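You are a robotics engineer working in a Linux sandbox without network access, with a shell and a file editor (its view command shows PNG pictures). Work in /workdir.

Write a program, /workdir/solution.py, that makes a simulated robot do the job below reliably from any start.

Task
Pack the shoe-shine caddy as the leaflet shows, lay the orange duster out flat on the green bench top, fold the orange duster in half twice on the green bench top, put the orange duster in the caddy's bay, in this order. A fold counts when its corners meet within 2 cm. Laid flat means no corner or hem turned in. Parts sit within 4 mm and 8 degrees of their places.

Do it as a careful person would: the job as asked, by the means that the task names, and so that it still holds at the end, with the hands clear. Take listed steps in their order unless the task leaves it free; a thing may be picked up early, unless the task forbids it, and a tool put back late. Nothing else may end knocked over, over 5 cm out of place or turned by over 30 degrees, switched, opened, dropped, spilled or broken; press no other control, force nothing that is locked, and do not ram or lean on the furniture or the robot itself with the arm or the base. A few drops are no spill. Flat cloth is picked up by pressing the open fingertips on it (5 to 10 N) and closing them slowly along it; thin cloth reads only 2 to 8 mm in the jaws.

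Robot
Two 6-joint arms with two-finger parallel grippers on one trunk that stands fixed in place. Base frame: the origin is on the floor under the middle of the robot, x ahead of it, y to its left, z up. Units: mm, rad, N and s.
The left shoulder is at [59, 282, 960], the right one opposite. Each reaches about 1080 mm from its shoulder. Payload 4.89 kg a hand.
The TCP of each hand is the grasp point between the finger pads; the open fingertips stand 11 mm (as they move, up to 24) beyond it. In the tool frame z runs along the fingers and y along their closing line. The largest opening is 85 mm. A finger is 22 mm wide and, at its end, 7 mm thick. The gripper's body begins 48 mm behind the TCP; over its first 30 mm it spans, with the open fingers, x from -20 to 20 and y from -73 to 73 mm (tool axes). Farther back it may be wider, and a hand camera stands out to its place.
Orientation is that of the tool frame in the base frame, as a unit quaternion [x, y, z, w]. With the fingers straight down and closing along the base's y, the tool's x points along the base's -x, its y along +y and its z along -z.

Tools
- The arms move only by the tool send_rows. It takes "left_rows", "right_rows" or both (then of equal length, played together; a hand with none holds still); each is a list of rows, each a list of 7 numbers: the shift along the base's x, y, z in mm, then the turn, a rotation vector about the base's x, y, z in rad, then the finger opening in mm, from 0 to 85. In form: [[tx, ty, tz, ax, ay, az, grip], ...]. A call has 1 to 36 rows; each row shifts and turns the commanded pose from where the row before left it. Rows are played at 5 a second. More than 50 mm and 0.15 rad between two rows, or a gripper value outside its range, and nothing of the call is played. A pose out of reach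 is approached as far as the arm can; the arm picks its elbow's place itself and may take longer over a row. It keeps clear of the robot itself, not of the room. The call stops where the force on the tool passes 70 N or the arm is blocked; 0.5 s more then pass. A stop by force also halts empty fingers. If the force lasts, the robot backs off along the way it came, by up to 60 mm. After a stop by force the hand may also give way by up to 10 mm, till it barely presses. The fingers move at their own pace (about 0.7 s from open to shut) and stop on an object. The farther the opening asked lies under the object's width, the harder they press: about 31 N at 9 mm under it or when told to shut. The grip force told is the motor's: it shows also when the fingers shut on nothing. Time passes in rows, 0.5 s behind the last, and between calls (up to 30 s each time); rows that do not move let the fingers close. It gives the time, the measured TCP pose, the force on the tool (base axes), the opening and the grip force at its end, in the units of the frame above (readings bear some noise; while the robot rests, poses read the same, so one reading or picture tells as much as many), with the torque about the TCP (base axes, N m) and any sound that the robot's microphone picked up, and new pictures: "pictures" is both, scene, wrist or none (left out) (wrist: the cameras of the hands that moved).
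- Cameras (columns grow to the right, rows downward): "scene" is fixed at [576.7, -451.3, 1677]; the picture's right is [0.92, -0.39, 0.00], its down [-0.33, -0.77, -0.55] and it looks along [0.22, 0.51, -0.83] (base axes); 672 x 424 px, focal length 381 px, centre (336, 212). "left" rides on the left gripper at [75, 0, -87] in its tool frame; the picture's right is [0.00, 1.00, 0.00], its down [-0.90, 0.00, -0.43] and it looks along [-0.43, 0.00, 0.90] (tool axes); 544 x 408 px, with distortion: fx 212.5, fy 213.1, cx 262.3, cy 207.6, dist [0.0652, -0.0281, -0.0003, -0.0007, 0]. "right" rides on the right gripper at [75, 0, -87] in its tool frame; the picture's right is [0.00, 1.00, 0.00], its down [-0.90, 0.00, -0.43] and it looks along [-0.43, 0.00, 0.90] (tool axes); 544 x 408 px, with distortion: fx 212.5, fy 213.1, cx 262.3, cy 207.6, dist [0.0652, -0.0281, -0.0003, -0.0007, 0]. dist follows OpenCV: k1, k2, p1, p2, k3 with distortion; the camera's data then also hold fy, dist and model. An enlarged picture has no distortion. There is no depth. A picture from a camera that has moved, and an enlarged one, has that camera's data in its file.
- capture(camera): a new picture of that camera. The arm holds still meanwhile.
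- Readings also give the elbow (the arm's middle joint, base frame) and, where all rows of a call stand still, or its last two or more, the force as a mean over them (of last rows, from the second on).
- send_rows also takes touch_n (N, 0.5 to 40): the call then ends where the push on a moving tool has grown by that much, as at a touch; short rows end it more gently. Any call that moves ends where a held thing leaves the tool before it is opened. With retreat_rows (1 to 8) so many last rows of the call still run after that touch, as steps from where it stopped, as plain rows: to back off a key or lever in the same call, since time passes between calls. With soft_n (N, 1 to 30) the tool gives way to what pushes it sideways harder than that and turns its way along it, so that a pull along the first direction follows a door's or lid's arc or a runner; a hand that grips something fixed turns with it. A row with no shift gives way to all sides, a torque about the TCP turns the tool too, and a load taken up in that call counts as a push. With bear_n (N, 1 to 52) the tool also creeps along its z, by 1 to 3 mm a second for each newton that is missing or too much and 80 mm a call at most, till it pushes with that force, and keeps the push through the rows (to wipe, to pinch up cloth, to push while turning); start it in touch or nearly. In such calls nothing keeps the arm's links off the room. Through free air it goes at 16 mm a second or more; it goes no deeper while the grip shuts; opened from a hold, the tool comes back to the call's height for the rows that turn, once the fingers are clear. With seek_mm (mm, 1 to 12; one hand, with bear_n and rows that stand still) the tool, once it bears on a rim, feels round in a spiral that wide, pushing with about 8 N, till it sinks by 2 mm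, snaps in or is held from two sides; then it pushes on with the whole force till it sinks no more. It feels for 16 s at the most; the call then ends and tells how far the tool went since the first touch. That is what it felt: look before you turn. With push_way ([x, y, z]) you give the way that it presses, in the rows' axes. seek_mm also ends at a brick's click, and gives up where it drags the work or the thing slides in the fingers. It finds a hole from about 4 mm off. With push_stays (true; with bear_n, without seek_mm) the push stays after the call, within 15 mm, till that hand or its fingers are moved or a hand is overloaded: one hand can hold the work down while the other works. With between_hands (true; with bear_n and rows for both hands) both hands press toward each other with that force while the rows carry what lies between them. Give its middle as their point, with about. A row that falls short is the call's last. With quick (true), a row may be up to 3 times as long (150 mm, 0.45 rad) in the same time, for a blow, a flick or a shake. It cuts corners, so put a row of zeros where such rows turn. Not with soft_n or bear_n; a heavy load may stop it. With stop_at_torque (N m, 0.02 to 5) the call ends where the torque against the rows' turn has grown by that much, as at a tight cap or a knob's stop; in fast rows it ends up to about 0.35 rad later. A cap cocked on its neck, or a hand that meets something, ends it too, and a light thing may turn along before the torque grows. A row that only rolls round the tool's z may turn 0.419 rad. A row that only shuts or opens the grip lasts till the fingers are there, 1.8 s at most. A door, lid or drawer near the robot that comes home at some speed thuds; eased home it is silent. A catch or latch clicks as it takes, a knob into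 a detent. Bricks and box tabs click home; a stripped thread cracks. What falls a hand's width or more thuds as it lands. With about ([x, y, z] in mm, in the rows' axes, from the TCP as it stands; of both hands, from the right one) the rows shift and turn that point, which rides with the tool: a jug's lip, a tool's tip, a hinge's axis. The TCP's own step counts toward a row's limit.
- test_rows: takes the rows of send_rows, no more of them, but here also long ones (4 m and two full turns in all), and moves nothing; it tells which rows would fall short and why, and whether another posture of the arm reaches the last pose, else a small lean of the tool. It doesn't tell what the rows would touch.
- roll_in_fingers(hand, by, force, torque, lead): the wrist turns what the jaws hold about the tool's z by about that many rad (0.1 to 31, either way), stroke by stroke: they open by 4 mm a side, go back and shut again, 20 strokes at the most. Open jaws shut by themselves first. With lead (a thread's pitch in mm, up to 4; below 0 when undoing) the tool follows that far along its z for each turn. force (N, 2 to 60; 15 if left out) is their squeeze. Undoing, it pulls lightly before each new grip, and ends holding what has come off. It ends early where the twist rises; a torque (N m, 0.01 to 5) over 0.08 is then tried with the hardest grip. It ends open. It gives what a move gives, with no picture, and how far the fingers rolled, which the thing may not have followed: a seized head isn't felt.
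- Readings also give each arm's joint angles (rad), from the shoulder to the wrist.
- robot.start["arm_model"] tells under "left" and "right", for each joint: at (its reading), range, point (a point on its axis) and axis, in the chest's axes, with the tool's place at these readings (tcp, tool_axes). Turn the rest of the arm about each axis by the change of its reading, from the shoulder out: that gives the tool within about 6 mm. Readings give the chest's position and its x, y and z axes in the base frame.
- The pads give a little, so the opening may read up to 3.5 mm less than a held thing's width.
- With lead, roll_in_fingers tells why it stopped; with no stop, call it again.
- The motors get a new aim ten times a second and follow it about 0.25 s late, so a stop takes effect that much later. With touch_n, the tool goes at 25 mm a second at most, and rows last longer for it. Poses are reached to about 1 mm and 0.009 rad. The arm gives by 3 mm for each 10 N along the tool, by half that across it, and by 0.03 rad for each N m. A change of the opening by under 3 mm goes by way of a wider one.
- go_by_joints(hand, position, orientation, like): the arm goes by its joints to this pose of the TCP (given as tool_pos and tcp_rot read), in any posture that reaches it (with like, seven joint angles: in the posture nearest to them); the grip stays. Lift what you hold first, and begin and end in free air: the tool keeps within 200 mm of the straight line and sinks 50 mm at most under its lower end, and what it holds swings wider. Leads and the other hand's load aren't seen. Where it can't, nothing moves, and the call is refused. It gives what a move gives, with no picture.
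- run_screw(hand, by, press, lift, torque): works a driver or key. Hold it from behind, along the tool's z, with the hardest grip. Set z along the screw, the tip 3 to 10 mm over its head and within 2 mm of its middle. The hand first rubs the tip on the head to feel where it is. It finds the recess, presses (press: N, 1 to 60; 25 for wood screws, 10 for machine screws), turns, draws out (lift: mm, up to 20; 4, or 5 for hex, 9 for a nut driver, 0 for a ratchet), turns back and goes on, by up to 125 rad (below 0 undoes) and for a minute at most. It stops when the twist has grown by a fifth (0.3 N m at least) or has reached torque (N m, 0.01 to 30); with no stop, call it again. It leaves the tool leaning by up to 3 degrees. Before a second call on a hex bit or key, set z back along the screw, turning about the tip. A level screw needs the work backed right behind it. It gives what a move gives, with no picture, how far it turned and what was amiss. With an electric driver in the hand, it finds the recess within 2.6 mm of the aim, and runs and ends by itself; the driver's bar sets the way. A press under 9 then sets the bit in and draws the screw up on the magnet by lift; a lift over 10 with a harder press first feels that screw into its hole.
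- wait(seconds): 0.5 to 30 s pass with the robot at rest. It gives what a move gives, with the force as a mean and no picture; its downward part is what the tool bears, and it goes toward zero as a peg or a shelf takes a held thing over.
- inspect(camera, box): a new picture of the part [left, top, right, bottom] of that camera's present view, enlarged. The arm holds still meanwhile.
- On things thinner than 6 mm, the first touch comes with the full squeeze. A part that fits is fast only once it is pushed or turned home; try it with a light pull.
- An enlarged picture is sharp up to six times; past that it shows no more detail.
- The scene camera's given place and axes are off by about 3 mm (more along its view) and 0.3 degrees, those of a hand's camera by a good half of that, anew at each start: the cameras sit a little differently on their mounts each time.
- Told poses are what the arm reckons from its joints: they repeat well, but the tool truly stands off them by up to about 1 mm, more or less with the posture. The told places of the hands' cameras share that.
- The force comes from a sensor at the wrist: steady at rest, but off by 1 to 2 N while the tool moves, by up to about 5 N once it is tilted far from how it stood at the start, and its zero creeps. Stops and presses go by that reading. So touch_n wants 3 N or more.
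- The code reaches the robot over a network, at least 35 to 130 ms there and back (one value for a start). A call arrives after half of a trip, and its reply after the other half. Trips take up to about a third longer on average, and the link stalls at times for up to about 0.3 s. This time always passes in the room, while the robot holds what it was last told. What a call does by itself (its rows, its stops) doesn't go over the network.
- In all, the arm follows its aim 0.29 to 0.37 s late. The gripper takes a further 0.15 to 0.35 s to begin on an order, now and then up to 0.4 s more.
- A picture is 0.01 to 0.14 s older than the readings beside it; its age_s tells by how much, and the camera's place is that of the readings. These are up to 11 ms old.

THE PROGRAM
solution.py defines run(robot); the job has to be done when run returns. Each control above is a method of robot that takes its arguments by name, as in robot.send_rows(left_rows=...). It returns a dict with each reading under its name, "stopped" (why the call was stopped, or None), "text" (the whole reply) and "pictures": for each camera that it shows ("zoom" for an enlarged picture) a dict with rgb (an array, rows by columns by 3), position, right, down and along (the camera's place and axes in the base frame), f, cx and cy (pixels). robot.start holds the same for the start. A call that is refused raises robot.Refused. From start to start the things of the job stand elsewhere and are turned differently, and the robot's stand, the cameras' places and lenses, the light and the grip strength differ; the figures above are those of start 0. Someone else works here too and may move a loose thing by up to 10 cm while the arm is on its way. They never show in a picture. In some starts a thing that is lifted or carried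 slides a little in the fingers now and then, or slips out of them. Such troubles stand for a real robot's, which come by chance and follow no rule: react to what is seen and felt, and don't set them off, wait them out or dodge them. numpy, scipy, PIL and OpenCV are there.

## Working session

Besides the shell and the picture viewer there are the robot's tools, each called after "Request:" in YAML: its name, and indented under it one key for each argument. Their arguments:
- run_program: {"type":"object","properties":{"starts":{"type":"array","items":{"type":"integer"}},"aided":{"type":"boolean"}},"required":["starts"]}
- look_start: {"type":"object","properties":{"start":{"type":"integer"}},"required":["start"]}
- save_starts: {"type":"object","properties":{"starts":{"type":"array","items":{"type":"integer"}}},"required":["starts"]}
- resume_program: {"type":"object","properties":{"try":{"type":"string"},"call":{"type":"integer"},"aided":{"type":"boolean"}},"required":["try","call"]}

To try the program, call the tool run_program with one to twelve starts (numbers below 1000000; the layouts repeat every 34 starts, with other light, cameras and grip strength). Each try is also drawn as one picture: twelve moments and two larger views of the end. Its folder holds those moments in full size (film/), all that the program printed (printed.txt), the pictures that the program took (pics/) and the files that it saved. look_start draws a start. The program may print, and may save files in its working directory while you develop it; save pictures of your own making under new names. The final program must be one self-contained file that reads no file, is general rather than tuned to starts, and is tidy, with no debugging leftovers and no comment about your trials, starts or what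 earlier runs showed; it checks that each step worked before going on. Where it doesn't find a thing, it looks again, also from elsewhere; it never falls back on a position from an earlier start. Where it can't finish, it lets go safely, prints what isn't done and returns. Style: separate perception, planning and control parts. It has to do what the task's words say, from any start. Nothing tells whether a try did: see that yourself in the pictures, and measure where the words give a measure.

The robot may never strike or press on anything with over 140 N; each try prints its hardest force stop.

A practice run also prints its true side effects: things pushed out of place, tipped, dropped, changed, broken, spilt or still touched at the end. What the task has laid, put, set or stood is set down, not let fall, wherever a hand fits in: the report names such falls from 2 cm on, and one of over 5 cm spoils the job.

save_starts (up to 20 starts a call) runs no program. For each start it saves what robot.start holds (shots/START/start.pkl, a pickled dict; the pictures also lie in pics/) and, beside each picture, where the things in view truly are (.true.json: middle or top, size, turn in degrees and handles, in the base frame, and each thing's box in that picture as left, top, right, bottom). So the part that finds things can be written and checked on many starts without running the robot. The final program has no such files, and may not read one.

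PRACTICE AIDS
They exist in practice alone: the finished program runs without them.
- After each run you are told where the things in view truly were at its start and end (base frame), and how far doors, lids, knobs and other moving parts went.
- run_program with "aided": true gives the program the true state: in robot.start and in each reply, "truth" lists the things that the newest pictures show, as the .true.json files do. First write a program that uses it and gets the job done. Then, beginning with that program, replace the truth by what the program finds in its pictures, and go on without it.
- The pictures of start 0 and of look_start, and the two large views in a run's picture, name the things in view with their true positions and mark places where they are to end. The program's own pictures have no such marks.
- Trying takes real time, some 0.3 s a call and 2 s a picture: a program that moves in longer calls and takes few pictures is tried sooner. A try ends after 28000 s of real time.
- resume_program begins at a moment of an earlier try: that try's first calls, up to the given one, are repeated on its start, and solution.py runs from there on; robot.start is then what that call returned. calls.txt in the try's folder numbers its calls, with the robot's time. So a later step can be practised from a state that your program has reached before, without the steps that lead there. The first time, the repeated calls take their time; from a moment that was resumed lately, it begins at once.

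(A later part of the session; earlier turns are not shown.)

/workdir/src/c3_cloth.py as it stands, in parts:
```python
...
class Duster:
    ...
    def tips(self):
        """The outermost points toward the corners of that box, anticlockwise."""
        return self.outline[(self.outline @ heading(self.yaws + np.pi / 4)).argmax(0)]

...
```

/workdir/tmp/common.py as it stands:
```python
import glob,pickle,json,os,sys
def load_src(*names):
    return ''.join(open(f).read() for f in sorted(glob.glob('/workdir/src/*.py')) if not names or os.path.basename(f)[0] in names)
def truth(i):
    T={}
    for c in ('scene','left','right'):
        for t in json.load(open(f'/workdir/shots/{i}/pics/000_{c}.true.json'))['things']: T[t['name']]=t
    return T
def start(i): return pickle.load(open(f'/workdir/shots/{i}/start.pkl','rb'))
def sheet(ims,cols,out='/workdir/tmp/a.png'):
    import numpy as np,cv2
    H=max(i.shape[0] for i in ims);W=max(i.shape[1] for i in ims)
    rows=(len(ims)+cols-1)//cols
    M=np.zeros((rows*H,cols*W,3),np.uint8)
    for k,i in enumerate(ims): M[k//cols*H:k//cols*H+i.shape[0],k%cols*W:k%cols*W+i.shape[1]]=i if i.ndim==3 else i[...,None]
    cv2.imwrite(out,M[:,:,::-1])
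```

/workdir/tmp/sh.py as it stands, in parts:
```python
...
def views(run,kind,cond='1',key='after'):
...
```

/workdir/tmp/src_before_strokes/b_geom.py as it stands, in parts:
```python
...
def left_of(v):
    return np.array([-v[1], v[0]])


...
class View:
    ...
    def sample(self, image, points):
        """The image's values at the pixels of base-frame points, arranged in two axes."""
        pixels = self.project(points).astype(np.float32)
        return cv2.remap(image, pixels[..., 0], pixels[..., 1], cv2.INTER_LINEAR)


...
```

Request:
run_program:
  starts: [1,2,3,4,5,6,7,9,10,14,16,17]
  aided: true

```text
start 1: the program ran to its end; ended at 588 s after 257 calls; force stops 0; side effects: none; picture: runs/067_start1/film.png
truly, at the start (base frame, mm): black wax tin middle [677.0, -275.0, 753.0], turned 169.0 degrees; brown wax tin middle [339.0, -584.0, 753.0], turned 58.0 degrees; cream wax tin middle [659.0, -384.0, 753.0], turned 124.0 degrees; black dauber middle [540.0, -263.0, 768.0], turned -1.0 degrees; brown dauber middle [447.0, -262.0, 768.0], turned -107.0 degrees; cream dauber middle [614.0, -275.0, 768.0], turned 22.0 degrees; blue cream pot middle [555.0, -454.0, 763.0], turned -143.0 degrees; red cream pot middle [333.0, -419.0, 763.0], turned -132.0 degrees; black buffing brush middle [359.0, -297.0, 758.0], turned 46.0 degrees; brown buffing brush middle [423.0, -402.0, 758.0], turned 7.0 degrees; orange duster middle [448.0, 146.0, 758.0], its own corners [[555.0, 169.0, 784.0], [494.0, 78.0, 742.0], [459.0, 98.0, 761.0], [400.0, 259.0, 747.0]], 30% lying open; green bench top top [630.0, 0.0, 740.0], turned -90.0 degrees; caddy's bay top [402.0, -110.0, 752.0], turned -90.0 degrees; shoe-shine caddy middle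 [495.0, -110.0, 758.0], turned -90.0 degrees; leaflet middle [841.0, -80.0, 873.0], turned -87.0 degrees
truly, at the end (base frame, mm): black wax tin middle [677.0, -275.0, 753.0], turned 169.0 degrees; brown wax tin middle [339.0, -584.0, 753.0], turned 58.0 degrees; cream wax tin middle [659.0, -384.0, 753.0], turned 124.0 degrees; black dauber middle [540.0, -263.0, 768.0], turned -1.0 degrees; brown dauber middle [447.0, -262.0, 768.0], turned -107.0 degrees; cream dauber middle [614.0, -275.0, 768.0], turned 22.0 degrees; blue cream pot middle [555.0, -454.0, 763.0], turned -143.0 degrees; red cream pot middle [333.0, -419.0, 763.0], turned -132.0 degrees; black buffing brush middle [359.0, -297.0, 758.0], turned 46.0 degrees; brown buffing brush middle [423.0, -402.0, 758.0], turned 7.0 degrees; orange duster middle [464.0, 412.0, 746.0], its own corners [[410.0, 488.0, 748.0], [421.0, 472.0, 748.0], [415.0, 486.0, 741.0], [401.0, 482.0, 754.0]], 27% lying open; green bench top top [630.0, 0.0, 740.0], turned -90.0 degrees; caddy's bay top [402.0, -110.0, 752.0], turned -90.0 degrees

start 2: the program ran to its end; ended at 477 s after 212 calls; force stops 0; side effects: none; picture: runs/067_start2/film.png
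truly, at the start (base frame, mm): black wax tin middle [794.0, -361.0, 753.0], turned -137.0 degrees; brown wax tin middle [656.0, -253.0, 753.0], turned -10.0 degrees; cream wax tin middle [1048.0, -280.0, 753.0], turned -107.0 degrees; black dauber middle [892.0, -260.0, 768.0], turned 122.0 degrees; brown dauber middle [695.0, -320.0, 768.0], turned 143.0 degrees; cream dauber middle [676.0, -435.0, 768.0], turned 160.0 degrees; blue cream pot middle [750.0, -489.0, 763.0], turned -116.0 degrees; red cream pot middle [625.0, -330.0, 763.0], turned 87.0 degrees; black buffing brush middle [774.0, -265.0, 758.0], turned 3.0 degrees; brown buffing brush middle [920.0, -412.0, 758.0], turned 37.0 degrees; orange duster middle [789.0, 240.0, 755.0], its own corners [[868.0, 308.0, 745.0], [863.0, 229.0, 741.0], [800.0, 120.0, 774.0], [672.0, 299.0, 745.0]], 37% lying open; green bench top top [930.0, 100.0, 740.0], turned -90.0 degrees; caddy's bay top [702.0, -10.0, 752.0], turned -90.0 degrees; shoe-shine caddy middle [795.0, -10.0, 758.0], turned -90.0 degrees
truly, at the end (base frame, mm): black wax tin middle [794.0, -361.0, 753.0], turned -137.0 degrees; brown wax tin middle [656.0, -253.0, 753.0], turned -10.0 degrees; cream wax tin middle [1048.0, -280.0, 753.0], turned -107.0 degrees; black dauber middle [892.0, -260.0, 768.0], turned 122.0 degrees; brown dauber middle [695.0, -320.0, 768.0], turned 143.0 degrees; cream dauber middle [676.0, -435.0, 768.0], turned 160.0 degrees; blue cream pot middle [750.0, -489.0, 763.0], turned -116.0 degrees; red cream pot middle [625.0, -330.0, 763.0], turned 87.0 degrees; black buffing brush middle [774.0, -265.0, 758.0], turned 3.0 degrees; brown buffing brush middle [920.0, -412.0, 758.0], turned 37.0 degrees; orange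 duster middle [710.0, -7.0, 763.0], its own corners [[658.0, -51.0, 753.0], [656.0, -48.0, 756.0], [670.0, -80.0, 757.0], [661.0, -66.0, 767.0]], 23% lying open; green bench top top [930.0, 100.0, 740.0], turned -90.0 degrees; caddy's bay top [702.0, -10.0, 752.0], turned -90.0 degrees; shoe-shine caddy middle [795.0, -10.0, 758.0], turned -90.0 degrees

start 3: the program ran to its end; ended at 423 s after 199 calls; force stops 0; side effects: none; picture: runs/067_start3/film.png
truly, at the start (base frame, mm): black wax tin middle [530.0, -331.0, 753.0], turned -113.0 degrees; brown wax tin middle [490.0, -243.0, 753.0], turned -152.0 degrees; cream wax tin middle [780.0, -351.0, 753.0], turned -39.0 degrees; black dauber middle [510.0, -400.0, 768.0], turned -33.0 degrees; brown dauber middle [599.0, -345.0, 768.0], turned 76.0 degrees; cream dauber middle [649.0, -280.0, 768.0], turned -24.0 degrees; blue cream pot middle [874.0, -359.0, 763.0], turned 9.0 degrees; red cream pot middle [531.0, -493.0, 763.0], turned 97.0 degrees; black buffing brush middle [811.0, -261.0, 758.0], turned 173.0 degrees; brown buffing brush middle [662.0, -496.0, 758.0], turned 102.0 degrees; orange duster middle [575.0, 273.0, 760.0], its own corners [[664.0, 312.0, 752.0], [645.0, 230.0, 742.0], [611.0, 241.0, 766.0], [478.0, 357.0, 741.0]], 28% lying open; green bench top top [780.0, 50.0, 740.0], turned -90.0 degrees; caddy's bay top [552.0, -60.0, 752.0], turned -90.0 degrees; shoe-shine caddy middle [645.0, -60.0, 758.0], turned -90.0 degrees
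truly, at the end (base frame, mm): black wax tin middle [530.0, -331.0, 753.0], turned -113.0 degrees; brown wax tin middle [490.0, -243.0, 753.0], turned -152.0 degrees; cream wax tin middle [780.0, -351.0, 753.0], turned -39.0 degrees; black dauber middle [510.0, -400.0, 768.0], turned -33.0 degrees; brown dauber middle [599.0, -345.0, 768.0], turned 76.0 degrees; cream dauber middle [649.0, -280.0, 768.0], turned -24.0 degrees; blue cream pot middle [874.0, -359.0, 763.0], turned 9.0 degrees; red cream pot middle [531.0, -493.0, 763.0], turned 97.0 degrees; black buffing brush middle [811.0, -261.0, 758.0], turned 173.0 degrees; brown buffing brush middle [662.0, -496.0, 758.0], turned 102.0 degrees; orange duster middle [566.0, -61.0, 761.0], its own corners [[612.0, -115.0, 753.0], [603.0, -118.0, 780.0], [606.0, -134.0, 770.0], [604.0, -116.0, 759.0]], 25% lying open; green bench top top [780.0, 50.0, 740.0], turned -90.0 degrees; caddy's bay top [552.0, -60.0, 752.0], turned -90.0 degrees; shoe-shine caddy middle [645.0, -60.0, 758.0], turned -90.0 degrees

start 4: the program ran to its end; ended at 464 s after 203 calls; force stops 0; side effects: none; picture: runs/067_start4/film.png
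truly, at the start (base frame, mm): black wax tin middle [537.0, -234.0, 753.0], turned -76.0 degrees; brown wax tin middle [432.0, -182.0, 753.0], turned -95.0 degrees; cream wax tin middle [706.0, -188.0, 753.0], turned -79.0 degrees; black dauber middle [473.0, -276.0, 768.0], turned 114.0 degrees; brown dauber middle [429.0, -257.0, 768.0], turned 0.0 degrees; cream dauber middle [871.0, -229.0, 768.0], turned 145.0 degrees; blue cream pot middle [538.0, -308.0, 763.0], turned 33.0 degrees; red cream pot middle [456.0, -363.0, 763.0], turned -6.0 degrees; black buffing brush middle [798.0, -309.0, 758.0], turned -176.0 degrees; brown buffing brush middle [572.0, -427.0, 758.0], turned 36.0 degrees; orange duster middle [626.0, 339.0, 758.0], its own corners [[654.0, 450.0, 741.0], [696.0, 309.0, 748.0], [659.0, 290.0, 766.0], [533.0, 413.0, 746.0]], 30% lying open; green bench top top [730.0, 100.0, 740.0], turned -90.0 degrees; caddy's bay top [502.0, -10.0, 752.0], turned -90.0 degrees; shoe-shine caddy middle [595.0, -10.0, 758.0], turned -90.0 degrees
truly, at the end (base frame, mm): black wax tin middle [537.0, -234.0, 753.0], turned -76.0 degrees; brown wax tin middle [432.0, -182.0, 753.0], turned -95.0 degrees; cream wax tin middle [706.0, -188.0, 753.0], turned -79.0 degrees; black dauber middle [473.0, -276.0, 768.0], turned 114.0 degrees; brown dauber middle [429.0, -257.0, 768.0], turned 0.0 degrees; cream dauber middle [871.0, -229.0, 768.0], turned 145.0 degrees; blue cream pot middle [538.0, -308.0, 763.0], turned 33.0 degrees; black buffing brush middle [798.0, -309.0, 758.0], turned -176.0 degrees; brown buffing brush middle [572.0, -427.0, 758.0], turned 36.0 degrees; orange duster middle [502.0, -8.0, 766.0], its own corners [[444.0, -56.0, 753.0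], [436.0, -40.0, 766.0], [435.0, -57.0, 761.0], [448.0, -65.0, 767.0]], 22% lying open; green bench top top [730.0, 100.0, 740.0], turned -90.0 degrees; caddy's bay top [502.0, -10.0, 752.0], turned -90.0 degrees; shoe-shine caddy middle [595.0, -10.0, 758.0], turned -90.0 degrees

start 5: the program ran to its end; ended at 537 s after 255 calls; force stops 0; side effects: none; picture: runs/067_start5/film.png
truly, at the start (base frame, mm): black wax tin middle [740.0, -289.0, 753.0], turned 111.0 degrees; brown wax tin middle [632.0, -232.0, 753.0], turned 25.0 degrees; cream wax tin middle [612.0, -493.0, 753.0], turned 99.0 degrees; black dauber middle [674.0, -336.0, 768.0], turned 60.0 degrees; brown dauber middle [764.0, -492.0, 768.0], turned -91.0 degrees; cream dauber middle [735.0, -379.0, 768.0], turned -154.0 degrees; blue cream pot middle [852.0, -232.0, 763.0], turned 149.0 degrees; red cream pot middle [542.0, -401.0, 763.0], turned -84.0 degrees; black buffing brush middle [618.0, -370.0, 758.0], turned -85.0 degrees; brown buffing brush middle [945.0, -427.0, 758.0], turned 100.0 degrees; orange duster middle [729.0, 315.0, 752.0], its own corners [[827.0, 405.0, 741.0], [786.0, 268.0, 741.0], [663.0, 199.0, 750.0], [670.0, 431.0, 745.0]], 44% lying open; green bench top top [880.0, 50.0, 740.0], turned -90.0 degrees; caddy's bay top [652.0, -60.0, 752.0], turned -90.0 degrees; shoe-shine caddy middle [745.0, -60.0, 758.0], turned -90.0 degrees
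truly, at the end (base frame, mm): black wax tin middle [740.0, -289.0, 753.0], turned 111.0 degrees; brown wax tin middle [632.0, -232.0, 753.0], turned 25.0 degrees; cream wax tin middle [612.0, -493.0, 753.0], turned 99.0 degrees; black dauber middle [674.0, -336.0, 768.0], turned 60.0 degrees; brown dauber middle [764.0, -492.0, 768.0], turned -91.0 degrees; cream dauber middle [735.0, -379.0, 768.0], turned -154.0 degrees; blue cream pot middle [852.0, -232.0, 763.0], turned 149.0 degrees; red cream pot middle [542.0, -401.0, 763.0], turned -84.0 degrees; black buffing brush middle [618.0, -370.0, 758.0], turned -85.0 degrees; brown buffing brush middle [945.0, -427.0, 758.0], turned 100.0 degrees; orange duster middle [736.0, 314.0, 743.0], its own corners [[692.0, 494.0, 751.0], [881.0, 386.0, 741.0], [749.0, 145.0, 741.0], [566.0, 270.0, 763.0]], 88% lying open; green bench top top [880.0, 50.0, 740.0], turned -90.0 degrees; caddy's bay top [652.0, -60.0, 752.0], turned -90.0 degrees

start 6: the program ran to its end; ended at 644 s after 262 calls; force stops 0; side effects: none; picture: runs/067_start6/film.png
truly, at the start (base frame, mm): black wax tin middle [541.0, -407.0, 753.0], turned 0.0 degrees; brown wax tin middle [321.0, -197.0, 753.0], turned -96.0 degrees; cream wax tin middle [453.0, -200.0, 753.0], turned 91.0 degrees; black dauber middle [378.0, -348.0, 768.0], turned -117.0 degrees; brown dauber middle [462.0, -143.0, 768.0], turned 77.0 degrees; cream dauber middle [436.0, -319.0, 768.0], turned -95.0 degrees; red cream pot middle [378.0, -288.0, 763.0], turned 116.0 degrees; black buffing brush middle [673.0, -194.0, 758.0], turned -9.0 degrees; brown buffing brush middle [601.0, -296.0, 758.0], turned 10.0 degrees; orange duster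 middle [396.0, 398.0, 759.0], its own corners [[453.0, 488.0, 749.0], [436.0, 341.0, 742.0], [419.0, 346.0, 741.0], [330.0, 493.0, 741.0]], 26% lying open; green bench top top [580.0, 150.0, 740.0], turned -90.0 degrees; caddy's bay top [352.0, 40.0, 752.0], turned -90.0 degrees; leaflet middle [798.0, 157.0, 873.0], turned -91.0 degrees; shoe-shine caddy middle [445.0, 40.0, 758.0], turned -90.0 degrees
truly, at the end (base frame, mm): black wax tin middle [541.0, -407.0, 753.0], turned 0.0 degrees; brown wax tin middle [321.0, -197.0, 753.0], turned -96.0 degrees; cream wax tin middle [453.0, -200.0, 753.0], turned 91.0 degrees; black dauber middle [378.0, -348.0, 768.0], turned -117.0 degrees; brown dauber middle [462.0, -143.0, 768.0], turned 77.0 degrees; cream dauber middle [436.0, -319.0, 768.0], turned -95.0 degrees; blue cream pot middle [248.0, -230.0, 763.0], turned 117.0 degrees; red cream pot middle [378.0, -288.0, 763.0], turned 116.0 degrees; black buffing brush middle [673.0, -194.0, 758.0], turned -9.0 degrees; brown buffing brush middle [601.0, -296.0, 758.0], turned 10.0 degrees; orange duster middle [449.0, 345.0, 742.0], its own corners [[395.0, 209.0, 751.0], [374.0, 470.0, 749.0], [376.0, 476.0, 743.0], [394.0, 207.0, 741.0]], 51% lying open; green bench top top [580.0, 150.0, 740.0], turned -90.0 degrees; caddy's bay top [352.0, 40.0, 752.0], turned -90.0 degrees; shoe-shine caddy middle [445.0, 40.0, 758.0], turned -90.0 degrees

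start 7: the program ran to its end; ended at 297 s after 131 calls; force stops 0; side effects: none; picture: runs/067_start7/film.png
truly, at the start (base frame, mm): black wax tin middle [837.0, -463.0, 753.0], turned -159.0 degrees; brown wax tin middle [562.0, -348.0, 753.0], turned -112.0 degrees; cream wax tin middle [734.0, -258.0, 753.0], turned 116.0 degrees; black dauber middle [832.0, -368.0, 768.0], turned 126.0 degrees; brown dauber middle [544.0, -481.0, 768.0], turned -160.0 degrees; cream dauber middle [617.0, -239.0, 768.0], turned 125.0 degrees; blue cream pot middle [700.0, -456.0, 763.0], turned 93.0 degrees; red cream pot middle [538.0, -425.0, 763.0], turned 82.0 degrees; black buffing brush middle [820.0, -282.0, 758.0], turned -72.0 degrees; brown buffing brush middle [895.0, -339.0, 758.0], turned -90.0 degrees; orange duster middle [666.0, 179.0, 759.0], its own corners [[754.0, 207.0, 745.0], [728.0, 145.0, 742.0], [691.0, 134.0, 754.0], [583.0, 270.0, 750.0]], 30% lying open; green bench top top [830.0, 50.0, 740.0], turned -90.0 degrees; caddy's bay top [602.0, -60.0, 752.0], turned -90.0 degrees; shoe-shine caddy middle [695.0, -60.0, 758.0], turned -90.0 degrees
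truly, at the end (base frame, mm): black wax tin middle [837.0, -463.0, 753.0], turned -159.0 degrees; brown wax tin middle [562.0, -348.0, 753.0], turned -112.0 degrees; cream wax tin middle [734.0, -258.0, 753.0], turned 116.0 degrees; black dauber middle [832.0, -368.0, 768.0], turned 126.0 degrees; cream dauber middle [617.0, -239.0, 768.0], turned 125.0 degrees; blue cream pot middle [700.0, -456.0, 763.0], turned 93.0 degrees; red cream pot middle [538.0, -425.0, 763.0], turned 82.0 degrees; black buffing brush middle [820.0, -282.0, 758.0], turned -72.0 degrees; brown buffing brush middle [895.0, -339.0, 758.0], turned -90.0 degrees; orange duster middle [603.0, -57.0, 763.0], its own corners [[658.0, -121.0, 753.0], [647.0, -106.0, 756.0], [680.0, -114.0, 757.0], [646.0, -107.0, 753.0]], 24% lying open; green bench top top [830.0, 50.0, 740.0], turned -90.0 degrees; caddy's bay top [602.0, -60.0, 752.0], turned -90.0 degrees; shoe-shine caddy middle [695.0, -60.0, 758.0], turned -90.0 degrees

start 9: the program ran to its end; ended at 633 s after 273 calls; force stops 0; side effects: none; picture: runs/067_start9/film.png
truly, at the start (base frame, mm): black wax tin middle [546.0, -185.0, 753.0], turned -19.0 degrees; brown wax tin middle [401.0, -226.0, 753.0], turned -3.0 degrees; cream wax tin middle [392.0, -349.0, 753.0], turned -175.0 degrees; black dauber middle [556.0, -292.0, 768.0], turned -146.0 degrees; brown dauber middle [363.0, -470.0, 768.0], turned 45.0 degrees; cream dauber middle [355.0, -418.0, 768.0], turned 136.0 degrees; blue cream pot middle [501.0, -452.0, 763.0], turned -22.0 degrees; red cream pot middle [304.0, -349.0, 763.0], turned -15.0 degrees; black buffing brush middle [659.0, -194.0, 758.0], turned 90.0 degrees; brown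 buffing brush middle [658.0, -369.0, 758.0], turned 150.0 degrees; orange duster middle [512.0, 252.0, 758.0], its own corners [[578.0, 350.0, 768.0], [575.0, 195.0, 741.0], [539.0, 190.0, 741.0], [408.0, 297.0, 755.0]], 29% lying open; green bench top top [630.0, 100.0, 740.0], turned -90.0 degrees; caddy's bay top [402.0, -10.0, 752.0], turned -90.0 degrees; leaflet middle [839.0, -85.0, 873.0], turned -80.0 degrees; shoe-shine caddy middle [495.0, -10.0, 758.0], turned -90.0 degrees
truly, at the end (base frame, mm): black wax tin middle [546.0, -185.0, 753.0], turned -19.0 degrees; brown wax tin middle [401.0, -226.0, 753.0], turned -3.0 degrees; cream wax tin middle [392.0, -349.0, 753.0], turned -175.0 degrees; black dauber middle [556.0, -292.0, 768.0], turned -146.0 degrees; brown dauber middle [363.0, -470.0, 768.0], turned 45.0 degrees; cream dauber middle [355.0, -418.0, 768.0], turned 136.0 degrees; blue cream pot middle [501.0, -452.0, 763.0], turned -22.0 degrees; red cream pot middle [304.0, -349.0, 763.0], turned -15.0 degrees; black buffing brush middle [659.0, -194.0, 758.0], turned 90.0 degrees; brown buffing brush middle [658.0, -369.0, 758.0], turned 150.0 degrees; orange duster middle [496.0, 463.0, 744.0], its own corners [[443.0, 538.0, 744.0], [440.0, 519.0, 759.0], [441.0, 534.0, 741.0], [435.0, 533.0, 741.0]], 27% lying open; green bench top top [630.0, 100.0, 740.0], turned -90.0 degrees; caddy's bay top [402.0, -10.0, 752.0], turned -90.0 degrees

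start 10: the program ran to its end; ended at 303 s after 138 calls; force stops 0; side effects: none; picture: runs/067_start10/film.png
truly, at the start (base frame, mm): black wax tin middle [805.0, -442.0, 753.0], turned 154.0 degrees; brown wax tin middle [693.0, -393.0, 753.0], turned 144.0 degrees; cream wax tin middle [698.0, -171.0, 753.0], turned 87.0 degrees; black dauber middle [673.0, -299.0, 768.0], turned 36.0 degrees; brown dauber middle [613.0, -183.0, 768.0], turned 88.0 degrees; cream dauber middle [884.0, -366.0, 768.0], turned 140.0 degrees; blue cream pot middle [558.0, -225.0, 763.0], turned -58.0 degrees; red cream pot middle [620.0, -315.0, 763.0], turned -85.0 degrees; black buffing brush middle [796.0, -203.0, 758.0], turned -148.0 degrees; brown buffing brush middle [771.0, -303.0, 758.0], turned -15.0 degrees; orange duster middle [632.0, 310.0, 759.0], its own corners [[712.0, 373.0, 754.0], [700.0, 288.0, 753.0], [634.0, 184.0, 744.0], [522.0, 362.0, 748.0]], 34% lying open; green bench top top [830.0, 100.0, 740.0], turned -90.0 degrees; caddy's bay top [602.0, -10.0, 752.0], turned -90.0 degrees; shoe-shine caddy middle [695.0, -10.0, 758.0], turned -90.0 degrees
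truly, at the end (base frame, mm): black wax tin middle [805.0, -442.0, 753.0], turned 154.0 degrees; brown wax tin middle [693.0, -393.0, 753.0], turned 144.0 degrees; cream wax tin middle [698.0, -171.0, 753.0], turned 87.0 degrees; black dauber middle [673.0, -299.0, 768.0], turned 36.0 degrees; brown dauber middle [613.0, -183.0, 768.0], turned 88.0 degrees; cream dauber middle [884.0, -366.0, 768.0], turned 140.0 degrees; blue cream pot middle [558.0, -225.0, 763.0], turned -58.0 degrees; red cream pot middle [620.0, -315.0, 763.0], turned -85.0 degrees; black buffing brush middle [796.0, -203.0, 758.0], turned -148.0 degrees; brown buffing brush middle [771.0, -303.0, 758.0], turned -15.0 degrees; orange duster middle [604.0, -14.0, 758.0], its own corners [[649.0, -71.0, 772.0], [655.0, -59.0, 782.0], [653.0, -63.0, 783.0], [656.0, -67.0, 772.0]], 26% lying open; green bench top top [830.0, 100.0, 740.0], turned -90.0 degrees; caddy's bay top [602.0, -10.0, 752.0], turned -90.0 degrees; shoe-shine caddy middle [695.0, -10.0, 758.0], turned -90.0 degrees

start 14: the program ran to its end; ended at 382 s after 176 calls; force stops 0; side effects: none; picture: runs/067_start14/film.png
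truly, at the start (base frame, mm): black wax tin middle [772.0, -452.0, 753.0], turned 7.0 degrees; brown wax tin middle [766.0, -220.0, 753.0], turned 71.0 degrees; cream wax tin middle [607.0, -198.0, 753.0], turned 31.0 degrees; black dauber middle [727.0, -289.0, 768.0], turned -101.0 degrees; brown dauber middle [872.0, -284.0, 768.0], turned -83.0 degrees; cream dauber middle [853.0, -212.0, 768.0], turned -161.0 degrees; blue cream pot middle [654.0, -440.0, 763.0], turned -34.0 degrees; red cream pot middle [626.0, -353.0, 763.0], turned -97.0 degrees; black buffing brush middle [611.0, -279.0, 758.0], turned -179.0 degrees; brown buffing brush middle [828.0, -356.0, 758.0], turned 14.0 degrees; orange duster middle [736.0, 262.0, 757.0], its own corners [[823.0, 265.0, 753.0], [790.0, 205.0, 742.0], [697.0, 152.0, 743.0], [683.0, 374.0, 747.0]], 36% lying open; green bench top top [880.0, 100.0, 740.0], turned -90.0 degrees; caddy's bay top [652.0, -10.0, 752.0], turned -90.0 degrees; shoe-shine caddy middle [745.0, -10.0, 758.0], turned -90.0 degrees
truly, at the end (base frame, mm): black wax tin middle [772.0, -452.0, 753.0], turned 7.0 degrees; brown wax tin middle [766.0, -220.0, 753.0], turned 71.0 degrees; cream wax tin middle [607.0, -198.0, 753.0], turned 31.0 degrees; black dauber middle [727.0, -289.0, 768.0], turned -101.0 degrees; brown dauber middle [872.0, -284.0, 768.0], turned -83.0 degrees; cream dauber middle [853.0, -212.0, 768.0], turned -161.0 degrees; blue cream pot middle [654.0, -440.0, 763.0], turned -34.0 degrees; red cream pot middle [626.0, -353.0, 763.0], turned -97.0 degrees; black buffing brush middle [611.0, -279.0, 758.0], turned -179.0 degrees; brown buffing brush middle [828.0, -356.0, 758.0], turned 14.0 degrees; orange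 duster middle [672.0, 37.0, 767.0], its own corners [[678.0, 132.0, 744.0], [724.0, -56.0, 753.0], [702.0, -58.0, 753.0], [687.0, 125.0, 741.0]], 29% lying open; green bench top top [880.0, 100.0, 740.0], turned -90.0 degrees; caddy's bay top [652.0, -10.0, 752.0], turned -90.0 degrees; shoe-shine caddy middle [745.0, -10.0, 758.0], turned -90.0 degrees

start 16: the program ran to its end; ended at 437 s after 201 calls; force stops 0; side effects: none; picture: runs/067_start16/film.png
truly, at the start (base frame, mm): black wax tin middle [558.0, -310.0, 753.0], turned -147.0 degrees; brown wax tin middle [468.0, -278.0, 753.0], turned -145.0 degrees; cream wax tin middle [649.0, -283.0, 753.0], turned -93.0 degrees; black dauber middle [627.0, -374.0, 768.0], turned 23.0 degrees; brown dauber middle [612.0, -217.0, 768.0], turned 55.0 degrees; cream dauber middle [477.0, -494.0, 768.0], turned -131.0 degrees; blue cream pot middle [670.0, -432.0, 763.0], turned -80.0 degrees; red cream pot middle [486.0, -404.0, 763.0], turned -3.0 degrees; black buffing brush middle [795.0, -262.0, 758.0], turned 119.0 degrees; brown buffing brush middle [784.0, -387.0, 758.0], turned 134.0 degrees; orange duster middle [644.0, 205.0, 761.0], its own corners [[726.0, 200.0, 760.0], [686.0, 145.0, 742.0], [649.0, 155.0, 748.0], [606.0, 304.0, 741.0]], 26% lying open; green bench top top [780.0, 50.0, 740.0], turned -90.0 degrees; caddy's bay top [552.0, -60.0, 752.0], turned -90.0 degrees; shoe-shine caddy middle [645.0, -60.0, 758.0], turned -90.0 degrees
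truly, at the end (base frame, mm): black wax tin middle [558.0, -310.0, 753.0], turned -147.0 degrees; brown wax tin middle [468.0, -278.0, 753.0], turned -145.0 degrees; cream wax tin middle [649.0, -283.0, 753.0], turned -93.0 degrees; black dauber middle [627.0, -374.0, 768.0], turned 23.0 degrees; brown dauber middle [612.0, -217.0, 768.0], turned 55.0 degrees; cream dauber middle [477.0, -494.0, 768.0], turned -131.0 degrees; blue cream pot middle [670.0, -432.0, 763.0], turned -80.0 degrees; red cream pot middle [486.0, -404.0, 763.0], turned -3.0 degrees; black buffing brush middle [795.0, -262.0, 758.0], turned 119.0 degrees; brown buffing brush middle [784.0, -387.0, 758.0], turned 134.0 degrees; orange duster middle [559.0, -63.0, 757.0], its own corners [[624.0, -117.0, 753.0], [629.0, -121.0, 753.0], [634.0, -125.0, 764.0], [607.0, -120.0, 753.0]], 26% lying open; green bench top top [780.0, 50.0, 740.0], turned -90.0 degrees; caddy's bay top [552.0, -60.0, 752.0], turned -90.0 degrees; shoe-shine caddy middle [645.0, -60.0, 758.0], turned -90.0 degrees

start 17: the program ran to its end; ended at 610 s after 259 calls; force stops 0; side effects: none; picture: runs/067_start17/film.png
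truly, at the start (base frame, mm): black wax tin middle [788.0, -189.0, 753.0], turned -91.0 degrees; brown wax tin middle [492.0, -172.0, 753.0], turned -100.0 degrees; cream wax tin middle [705.0, -433.0, 753.0], turned -45.0 degrees; black dauber middle [604.0, -352.0, 768.0], turned 59.0 degrees; brown dauber middle [745.0, -245.0, 768.0], turned -77.0 degrees; cream dauber middle [588.0, -115.0, 768.0], turned 63.0 degrees; blue cream pot middle [563.0, -262.0, 763.0], turned -155.0 degrees; red cream pot middle [525.0, -343.0, 763.0], turned 104.0 degrees; black buffing brush middle [691.0, -193.0, 758.0], turned 89.0 degrees; brown buffing brush middle [814.0, -319.0, 758.0], turned 42.0 degrees; orange duster middle [651.0, 388.0, 758.0], its own corners [[688.0, 499.0, 741.0], [722.0, 341.0, 742.0], [685.0, 342.0, 741.0], [564.0, 459.0, 741.0]], 27% lying open; green bench top top [780.0, 150.0, 740.0], turned -90.0 degrees; caddy's bay top [552.0, 40.0, 752.0], turned -90.0 degrees; shoe-shine caddy middle [645.0, 40.0, 758.0], turned -90.0 degrees
truly, at the end (base frame, mm): black wax tin middle [788.0, -189.0, 753.0], turned -91.0 degrees; brown wax tin middle [492.0, -172.0, 753.0], turned -100.0 degrees; cream wax tin middle [705.0, -433.0, 753.0], turned -45.0 degrees; black dauber middle [604.0, -352.0, 768.0], turned 59.0 degrees; brown dauber middle [745.0, -245.0, 768.0], turned -77.0 degrees; cream dauber middle [588.0, -115.0, 768.0], turned 63.0 degrees; blue cream pot middle [563.0, -262.0, 763.0], turned -155.0 degrees; red cream pot middle [525.0, -343.0, 763.0], turned 104.0 degrees; black buffing brush middle [691.0, -193.0, 758.0], turned 89.0 degrees; brown buffing brush middle [814.0, -319.0, 758.0], turned 42.0 degrees; orange duster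 middle [580.0, 437.0, 743.0], its own corners [[475.0, 332.0, 743.0], [482.0, 367.0, 764.0], [584.0, 592.0, 751.0], [591.0, 576.0, 741.0]], 55% lying open; green bench top top [780.0, 150.0, 740.0], turned -90.0 degrees; caddy's bay top [552.0, 40.0, 752.0], turned -90.0 degrees
```

```bash
cd /workdir; for s in 1 2 3 4 5 6 7 9 10 14 16 17; do echo "== $s"; grep -v "held thing left\|^real" runs/067_start$s/dev.txt | awk '/^FLAT/{f=1} f||NR==1' | cut -c1-120 | sed 's/, /,/g; s/seen //; s/pinched //' ; done
```

```text
== 1
True 42.0
FLAT
[225] r:0 l:3 w2.0 g12 w13.2 g21
[237] 0.50/0.49 [272,130,283,120,306,302] top 759.0 
FOLD1 [17,0,0] [-12,6,13] [7,2,15]
[246] 0.51/0.5 [271,131,282,130,310,301] top 759.0 
FOLD1 [0,0,0] [10,6,15] [7,2,15]
[252] l:- w5.3 g19
[253] laid l w4.8
[257] 0.26/0.27 [127,137,129,135,188,186] top 770.0 
'budget'
== 2
False 42.0
FLAT
[132] r:0 l:3 w2.8 g19 w2.8 g16
[144] 0.52/0.51 [268,132,278,133,307,300] top 763.0 
FOLD1 [11,0,0] [-7,-1,9] [-6,1,5]
[150] l:- w4.4 g20
[151] laid l w4.0
[155] 0.27/0.27 [135,136,134,134,191,189] top 769.0 
FOLD2 [70,31,29] SPREAD 38 xy 38 [[-12,-14,3],[-9,-12,3],[-37,-4,4]]
[198] 0.27/0.27 [146,132,140,125,192,193] top 758.0 
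FOLD2 [0,0,0] SPREAD 26 xy 26 [[-3,-15,0],[-3,-12,1],[-15,-21,4]]
[204] l:- w8.0 g19
[206] laid l w3.6
[212] 0.20/0.23 -:0.5 -:0.2 -:0.2 2:0.1 
STOWED SPREAD 35 xy 35 [[-1,4,3],[12,-29,4],[8,-13,14]] wall -22 turn 0
== 3
True 48.0
FLAT
[117] r:2 l:3 w2.3 g22 w2.3 g24
[129] 0.51/0.52 [272,132,273,134,305,302] top 760.0 
FOLD1 [0,0,17] [-3,1,7] [-13,0,15]
[137] 0.52/0.52 [275,130,274,134,306,304] top 754.0 
FOLD1 [0,0,0] [-3,1,7] [-2,2,9]
[143] l:- w2.9 g34
[144] laid l w2.3
[148] 0.26/0.27 [134,135,134,134,190,190] top 770.0 
FOLD2 [67,59,15] SPREAD 98 xy 94 [[3,11,4],[-1,1,4],[-83,50,26]]
[185] 0.26/0.27 [132,132,133,136,189,188] top 756.0 
FOLD2 [0,0,0] SPREAD 13 xy 9 [[-1,7,2],[-1,-1,2],[-7,6,10]]
[191] l:3 w4.9 g27
[193] laid l w4.9
[199] 0.15/0.25 2:0.2 -:0.2 -:0.1 -:0.1 
STOWED SPREAD 29 xy 20 [[-3,8,6],[14,13,17],[-2,9,27]] wall -2 turn -13
== 4
False 48.0
FLAT
[134] r:2 l:1 w2.3 g32 w2.3 g11
[146] 0.50/0.51 [266,134,275,135,304,300] top 762.0 
FOLD1 [37,0,0] [-20,4,17] [-1,4,2]
[162] 0.50/0.5 [269,133,275,130,304,300] top 757.0 
FOLD1 [7,0,0] [-10,10,7] [-1,3,2]
[168] l:- w5.6 g20
[169] laid l w5.2
[173] 0.26/0.27 [132,134,133,133,190,187] top 764.0 
FOLD2 [0,41,13] SPREAD 20 xy 19 [[-12,11,4],[-6,8,6],[-18,11,7]]
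[189] 0.26/0.27 [131,133,134,134,189,187] top 761.0 
FOLD2 [0,0,7] SPREAD 17 xy 15 [[-10,12,7],[-14,9,9],[-2,9,11]]
[195] l:- w4.0 g18
[197] laid l w3.6
[203] 0.13/0.22 -:0.5 -:0.4 -:0.2 3:0.2 
STOWED SPREAD 28 xy 28 [[9,-4,8],[8,13,13],[-4,-7,14]] wall -28 turn -10
== 5
True 42.0
== 6
False 42.0
FLAT
[250] r:0 l:1 w2.4 g15 w2.8 g7
[262] 0.51/0.51 [131,269,132,275,302,303] top 753.0 
'budget'
== 7
True 48.0
FLAT
[78] r:1 l:0 w2.3 g32 w2.3 g36
[90] 0.51/0.52 [266,131,274,129,300,300] top 756.0 
FOLD1 [0,0,16] [-1,-3,2] [-8,2,11]
[98] 0.51/0.52 [268,131,274,129,301,300] top 753.0 
FOLD1 [0,0,0] [-1,-3,2] [-5,3,8]
[104] l:- w6.9 g28
[105] laid l w4.3
[109] 0.26/0.27 [136,134,134,129,187,190] top 762.0 
FOLD2 [0,0,13] SPREAD 17 xy 15 [[3,2,1],[4,6,2],[-10,0,11]]
[115] l:3 w4.0 g43
[117] laid l w4.0
[123] 0.21/0.24 -:0.6 -:0.6 -:0.5 2:0.2 
STOWED SPREAD 30 xy 28 [[-14,12,0],[-13,11,3],[-9,-15,10]] wall -14 turn 8
[131] 0.21/0.24 -:0.7 2:0.7 -:0.5 -:0.4 
STOWED SPREAD 35 xy 35 [[-14,11,0],[-15,10,3],[-6,-22,4]] wall -10 turn 3
== 9
False 48.0
FLAT
[213] r:0 l:3 w2.4 g25 w1.9 g15
[225] 0.52/0.51 [267,130,283,131,303,305] top 759.0 
FOLD1 [0,0,0] [-5,-7,1] [3,0,16]
[231] l:- w9.6 g24
[232] laid l w9.6
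[236] 0.26/0.27 [129,135,134,135,188,189] top 768.0 
FOLD2 [25,36,72] SPREAD 39 xy 30 [[0,0,0],[3,7,5],[-27,10,26]]
[273] 0.26/0.27 [128,136,132,135,188,187] top 759.0 
'budget'
== 10
True 42.0
FLAT
[77] r:2 l:3 w2.6 g32 w2.6 g32
[89] 0.52/0.53 [272,132,276,132,305,303] top 761.0 
FOLD1 [20,0,0] [-14,13,18] [1,3,2]
[97] 0.51/0.53 [273,133,275,130,304,303] top 755.0 
FOLD1 [0,0,0] [0,7,13] [1,3,2]
[103] l:- w6.1 g24
[104] laid l w5.1
[108] 0.26/0.27 [135,134,133,131,189,188] top 765.0 
FOLD2 [10,24,19] SPREAD 19 xy 19 [[-5,-3,2],[-17,4,5],[2,5,9]]
[124] 0.26/0.27 [134,134,133,131,189,187] top 756.0 
FOLD2 [0,0,0] SPREAD 14 xy 13 [[-6,-1,2],[-11,2,3],[2,6,8]]
[130] l:3 w3.5 g33
[132] laid l w3.5
[138] 0.21/0.26 -:0.6 -:0.4 -:0.4 -:0.2 
STOWED SPREAD 17 xy 13 [[-4,-7,0],[-12,-6,10],[-8,-4,11]] wall -14 turn 2
== 14
False 42.0
FLAT
[81] r:2 l:3 w2.3 g19 w3.1 g12
[94] 0.52/0.53 [277,134,280,132,309,309] top 760.0 
FOLD1 [40,0,0] [20,-3,0] [12,4,0]
[110] 0.51/0.52 [273,134,277,128,304,304] top 757.0 
FOLD1 [0,0,0] [-7,19,1] [-10,-2,2]
[117] l:- w3.9 g28
[118] laid l w3.5
[122] 0.26/0.27 [131,135,134,132,190,187] top 775.0 
FOLD2 [40,27,21] SPREAD 35 xy 27 [[-15,9,0],[4,18,12],[-7,26,23]]
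[162] 0.27/0.28 [134,137,131,135,191,188] top 763.0 
FOLD2 [0,0,0] SPREAD 24 xy 21 [[-16,-7,1],[-8,12,9],[-6,11,13]]
[168] l:- w5.1 g20
[170] laid l w3.9
[176] 0.12/0.29 1:0.8 -:0.3 -:0.2 -:0.0 
STOWED SPREAD 194 xy 194 [[-11,-2,3],[122,138,12],[104,151,12]] wall -18 turn 0
== 16
True 48.0
FLAT
[108] r:1 l:0 w2.0 g31 w2.4 g27
[121] 0.50/0.51 [266,131,276,130,300,302] top 758.0 
FOLD1 [37,0,74] [-28,-4,7] [-67,-7,11]
[150] 0.51/0.52 [269,132,275,132,301,304] top 756.0 
FOLD1 [0,0,0] [0,1,2] [-3,-14,10]
[156] l:- w6.0 g24
[157] laid l w4.8
[161] 0.25/0.27 [133,135,134,131,186,190] top 763.0 
FOLD2 [10,26,14] SPREAD 17 xy 10 [[0,0,2],[-5,2,3],[-10,-1,13]]
[178] 0.25/0.27 [133,134,133,132,187,189] top 757.0 
FOLD2 [0,0,0] SPREAD 9 xy 6 [[1,0,2],[-4,0,3],[-3,4,7]]
[184] l:3 w4.4 g25
[186] laid l w4.0
[192] 0.21/0.24 -:0.6 -:0.4 -:0.2 0:0.2 
STOWED SPREAD 22 xy 21 [[-4,-3,0],[0,13,0],[-3,-8,7]] wall -16 turn 0
[201] 0.24/0.26 [130,130,132,125,177,188] top 771.0 
STOWED SPREAD 30 xy 27 [[4,-5,0],[3,17,0],[8,-10,11]] wall -6 turn 3
== 17
False 48.0
FLAT
[247] r:1 l:2 w2.0 g9 w2.4 g27
[259] 0.55/0.55 [271,123,283,135,312,298] top 764.0 
'budget'
```

```bash
cd /workdir; cat tmp/tk.py | head -30; cat > tmp/st.py <<'E'
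# st.py cols w run kinds [cond]: plain pictures with true corners
from sh import *
cols,w,run,kind=int(sys.argv[1]),int(sys.argv[2]),sys.argv[3],sys.argv[4].split(','); ims=[]
for s,r,n,v,z,d,C in views(run,kind,*sys.argv[5:]):
    way=r['way']; c=d.tips.mean(0); R=105; k=2*R/w
    u,x=np.mgrid[R:-R:-k,R:-R:-k]; P=c+u[...,None]*way+x[...,None]*left_of(way)
    im=v.sample(v.rgb,np.dstack([P,0*u+z])).copy()
    def px(q): return np.int32([(R-(q[...,:2]-c)@left_of(way))/k,(R-(q[...,:2]-c)@way)/k]).T
    cv2.polylines(im,[px(d.outline)],True,(0,255,255))
    for q in C:
        p=px(q); cv2.circle(im,tuple(map(int,p)),2,(0,0,255),-1); cv2.putText(im,f'{q[2]-z+8:.0f}',(int(p[0])+2,int(p[1])+12),0,.4,(255,255,255))
    cv2.putText(im,f"{s}/{n} {r['kind']} {r.get('corner','')}",(2,len(im)-4),0,.5,(0,0,255)); ims.append(im)
sheet(ims,cols)
E
cd tmp; python3 st.py 3 500 067 stow
```

```text
# tk.py cols w run kind [filter]: top views after records of a kind
from common import *
import rec
exec(load_src('a','b'))
cols,w,run,kind=int(sys.argv[1]),int(sys.argv[2]),sys.argv[3],sys.argv[4].split(','); ims=[]; cache={}
for s,r in rec.load(run):
    if r['kind'] in kind and 'after' in r and eval(sys.argv[5] if len(sys.argv)>5 else '1'):
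        d=f'/workdir/runs/{run}_start{s}'
        if s not in cache: cache={s:({n:p for n,c,p,t in pickle.load(open(d+'/log.pkl','rb')) if c=='zoom'},{x[0]:x for x in pickle.load(open(d+'/seen.pkl','rb'))})}
        L,S=cache[s]; n,o,t,m=S[r['after']['n']]
        v=View(L[n]); c=(o.min(0)+o.max(0))/2; R=np.ptp(o,axis=0).max()/2+12; g=Grid(c-R,c+R,2*R/w); im=v.sample(v.rgb,g.points(742)[:w,:w])[::-1,::-1].copy()
        for i,k in enumerate(t['own_corners']):
            y,x=w-1-g.cell(k[:2]); cv2.circle(im,(int(x),int(y)),2,(0,0,255),-1); cv2.putText(im,f'{k[2]-741:.0f}',(int(x)-8,int(y)-5),0,.35,(255,255,255))
        cv2.putText(im,f"{s}/{n} {r.get('width','')}",(2,12),0,.45,(255,255,0)); ims.append(im)
sheet(ims,cols)
```

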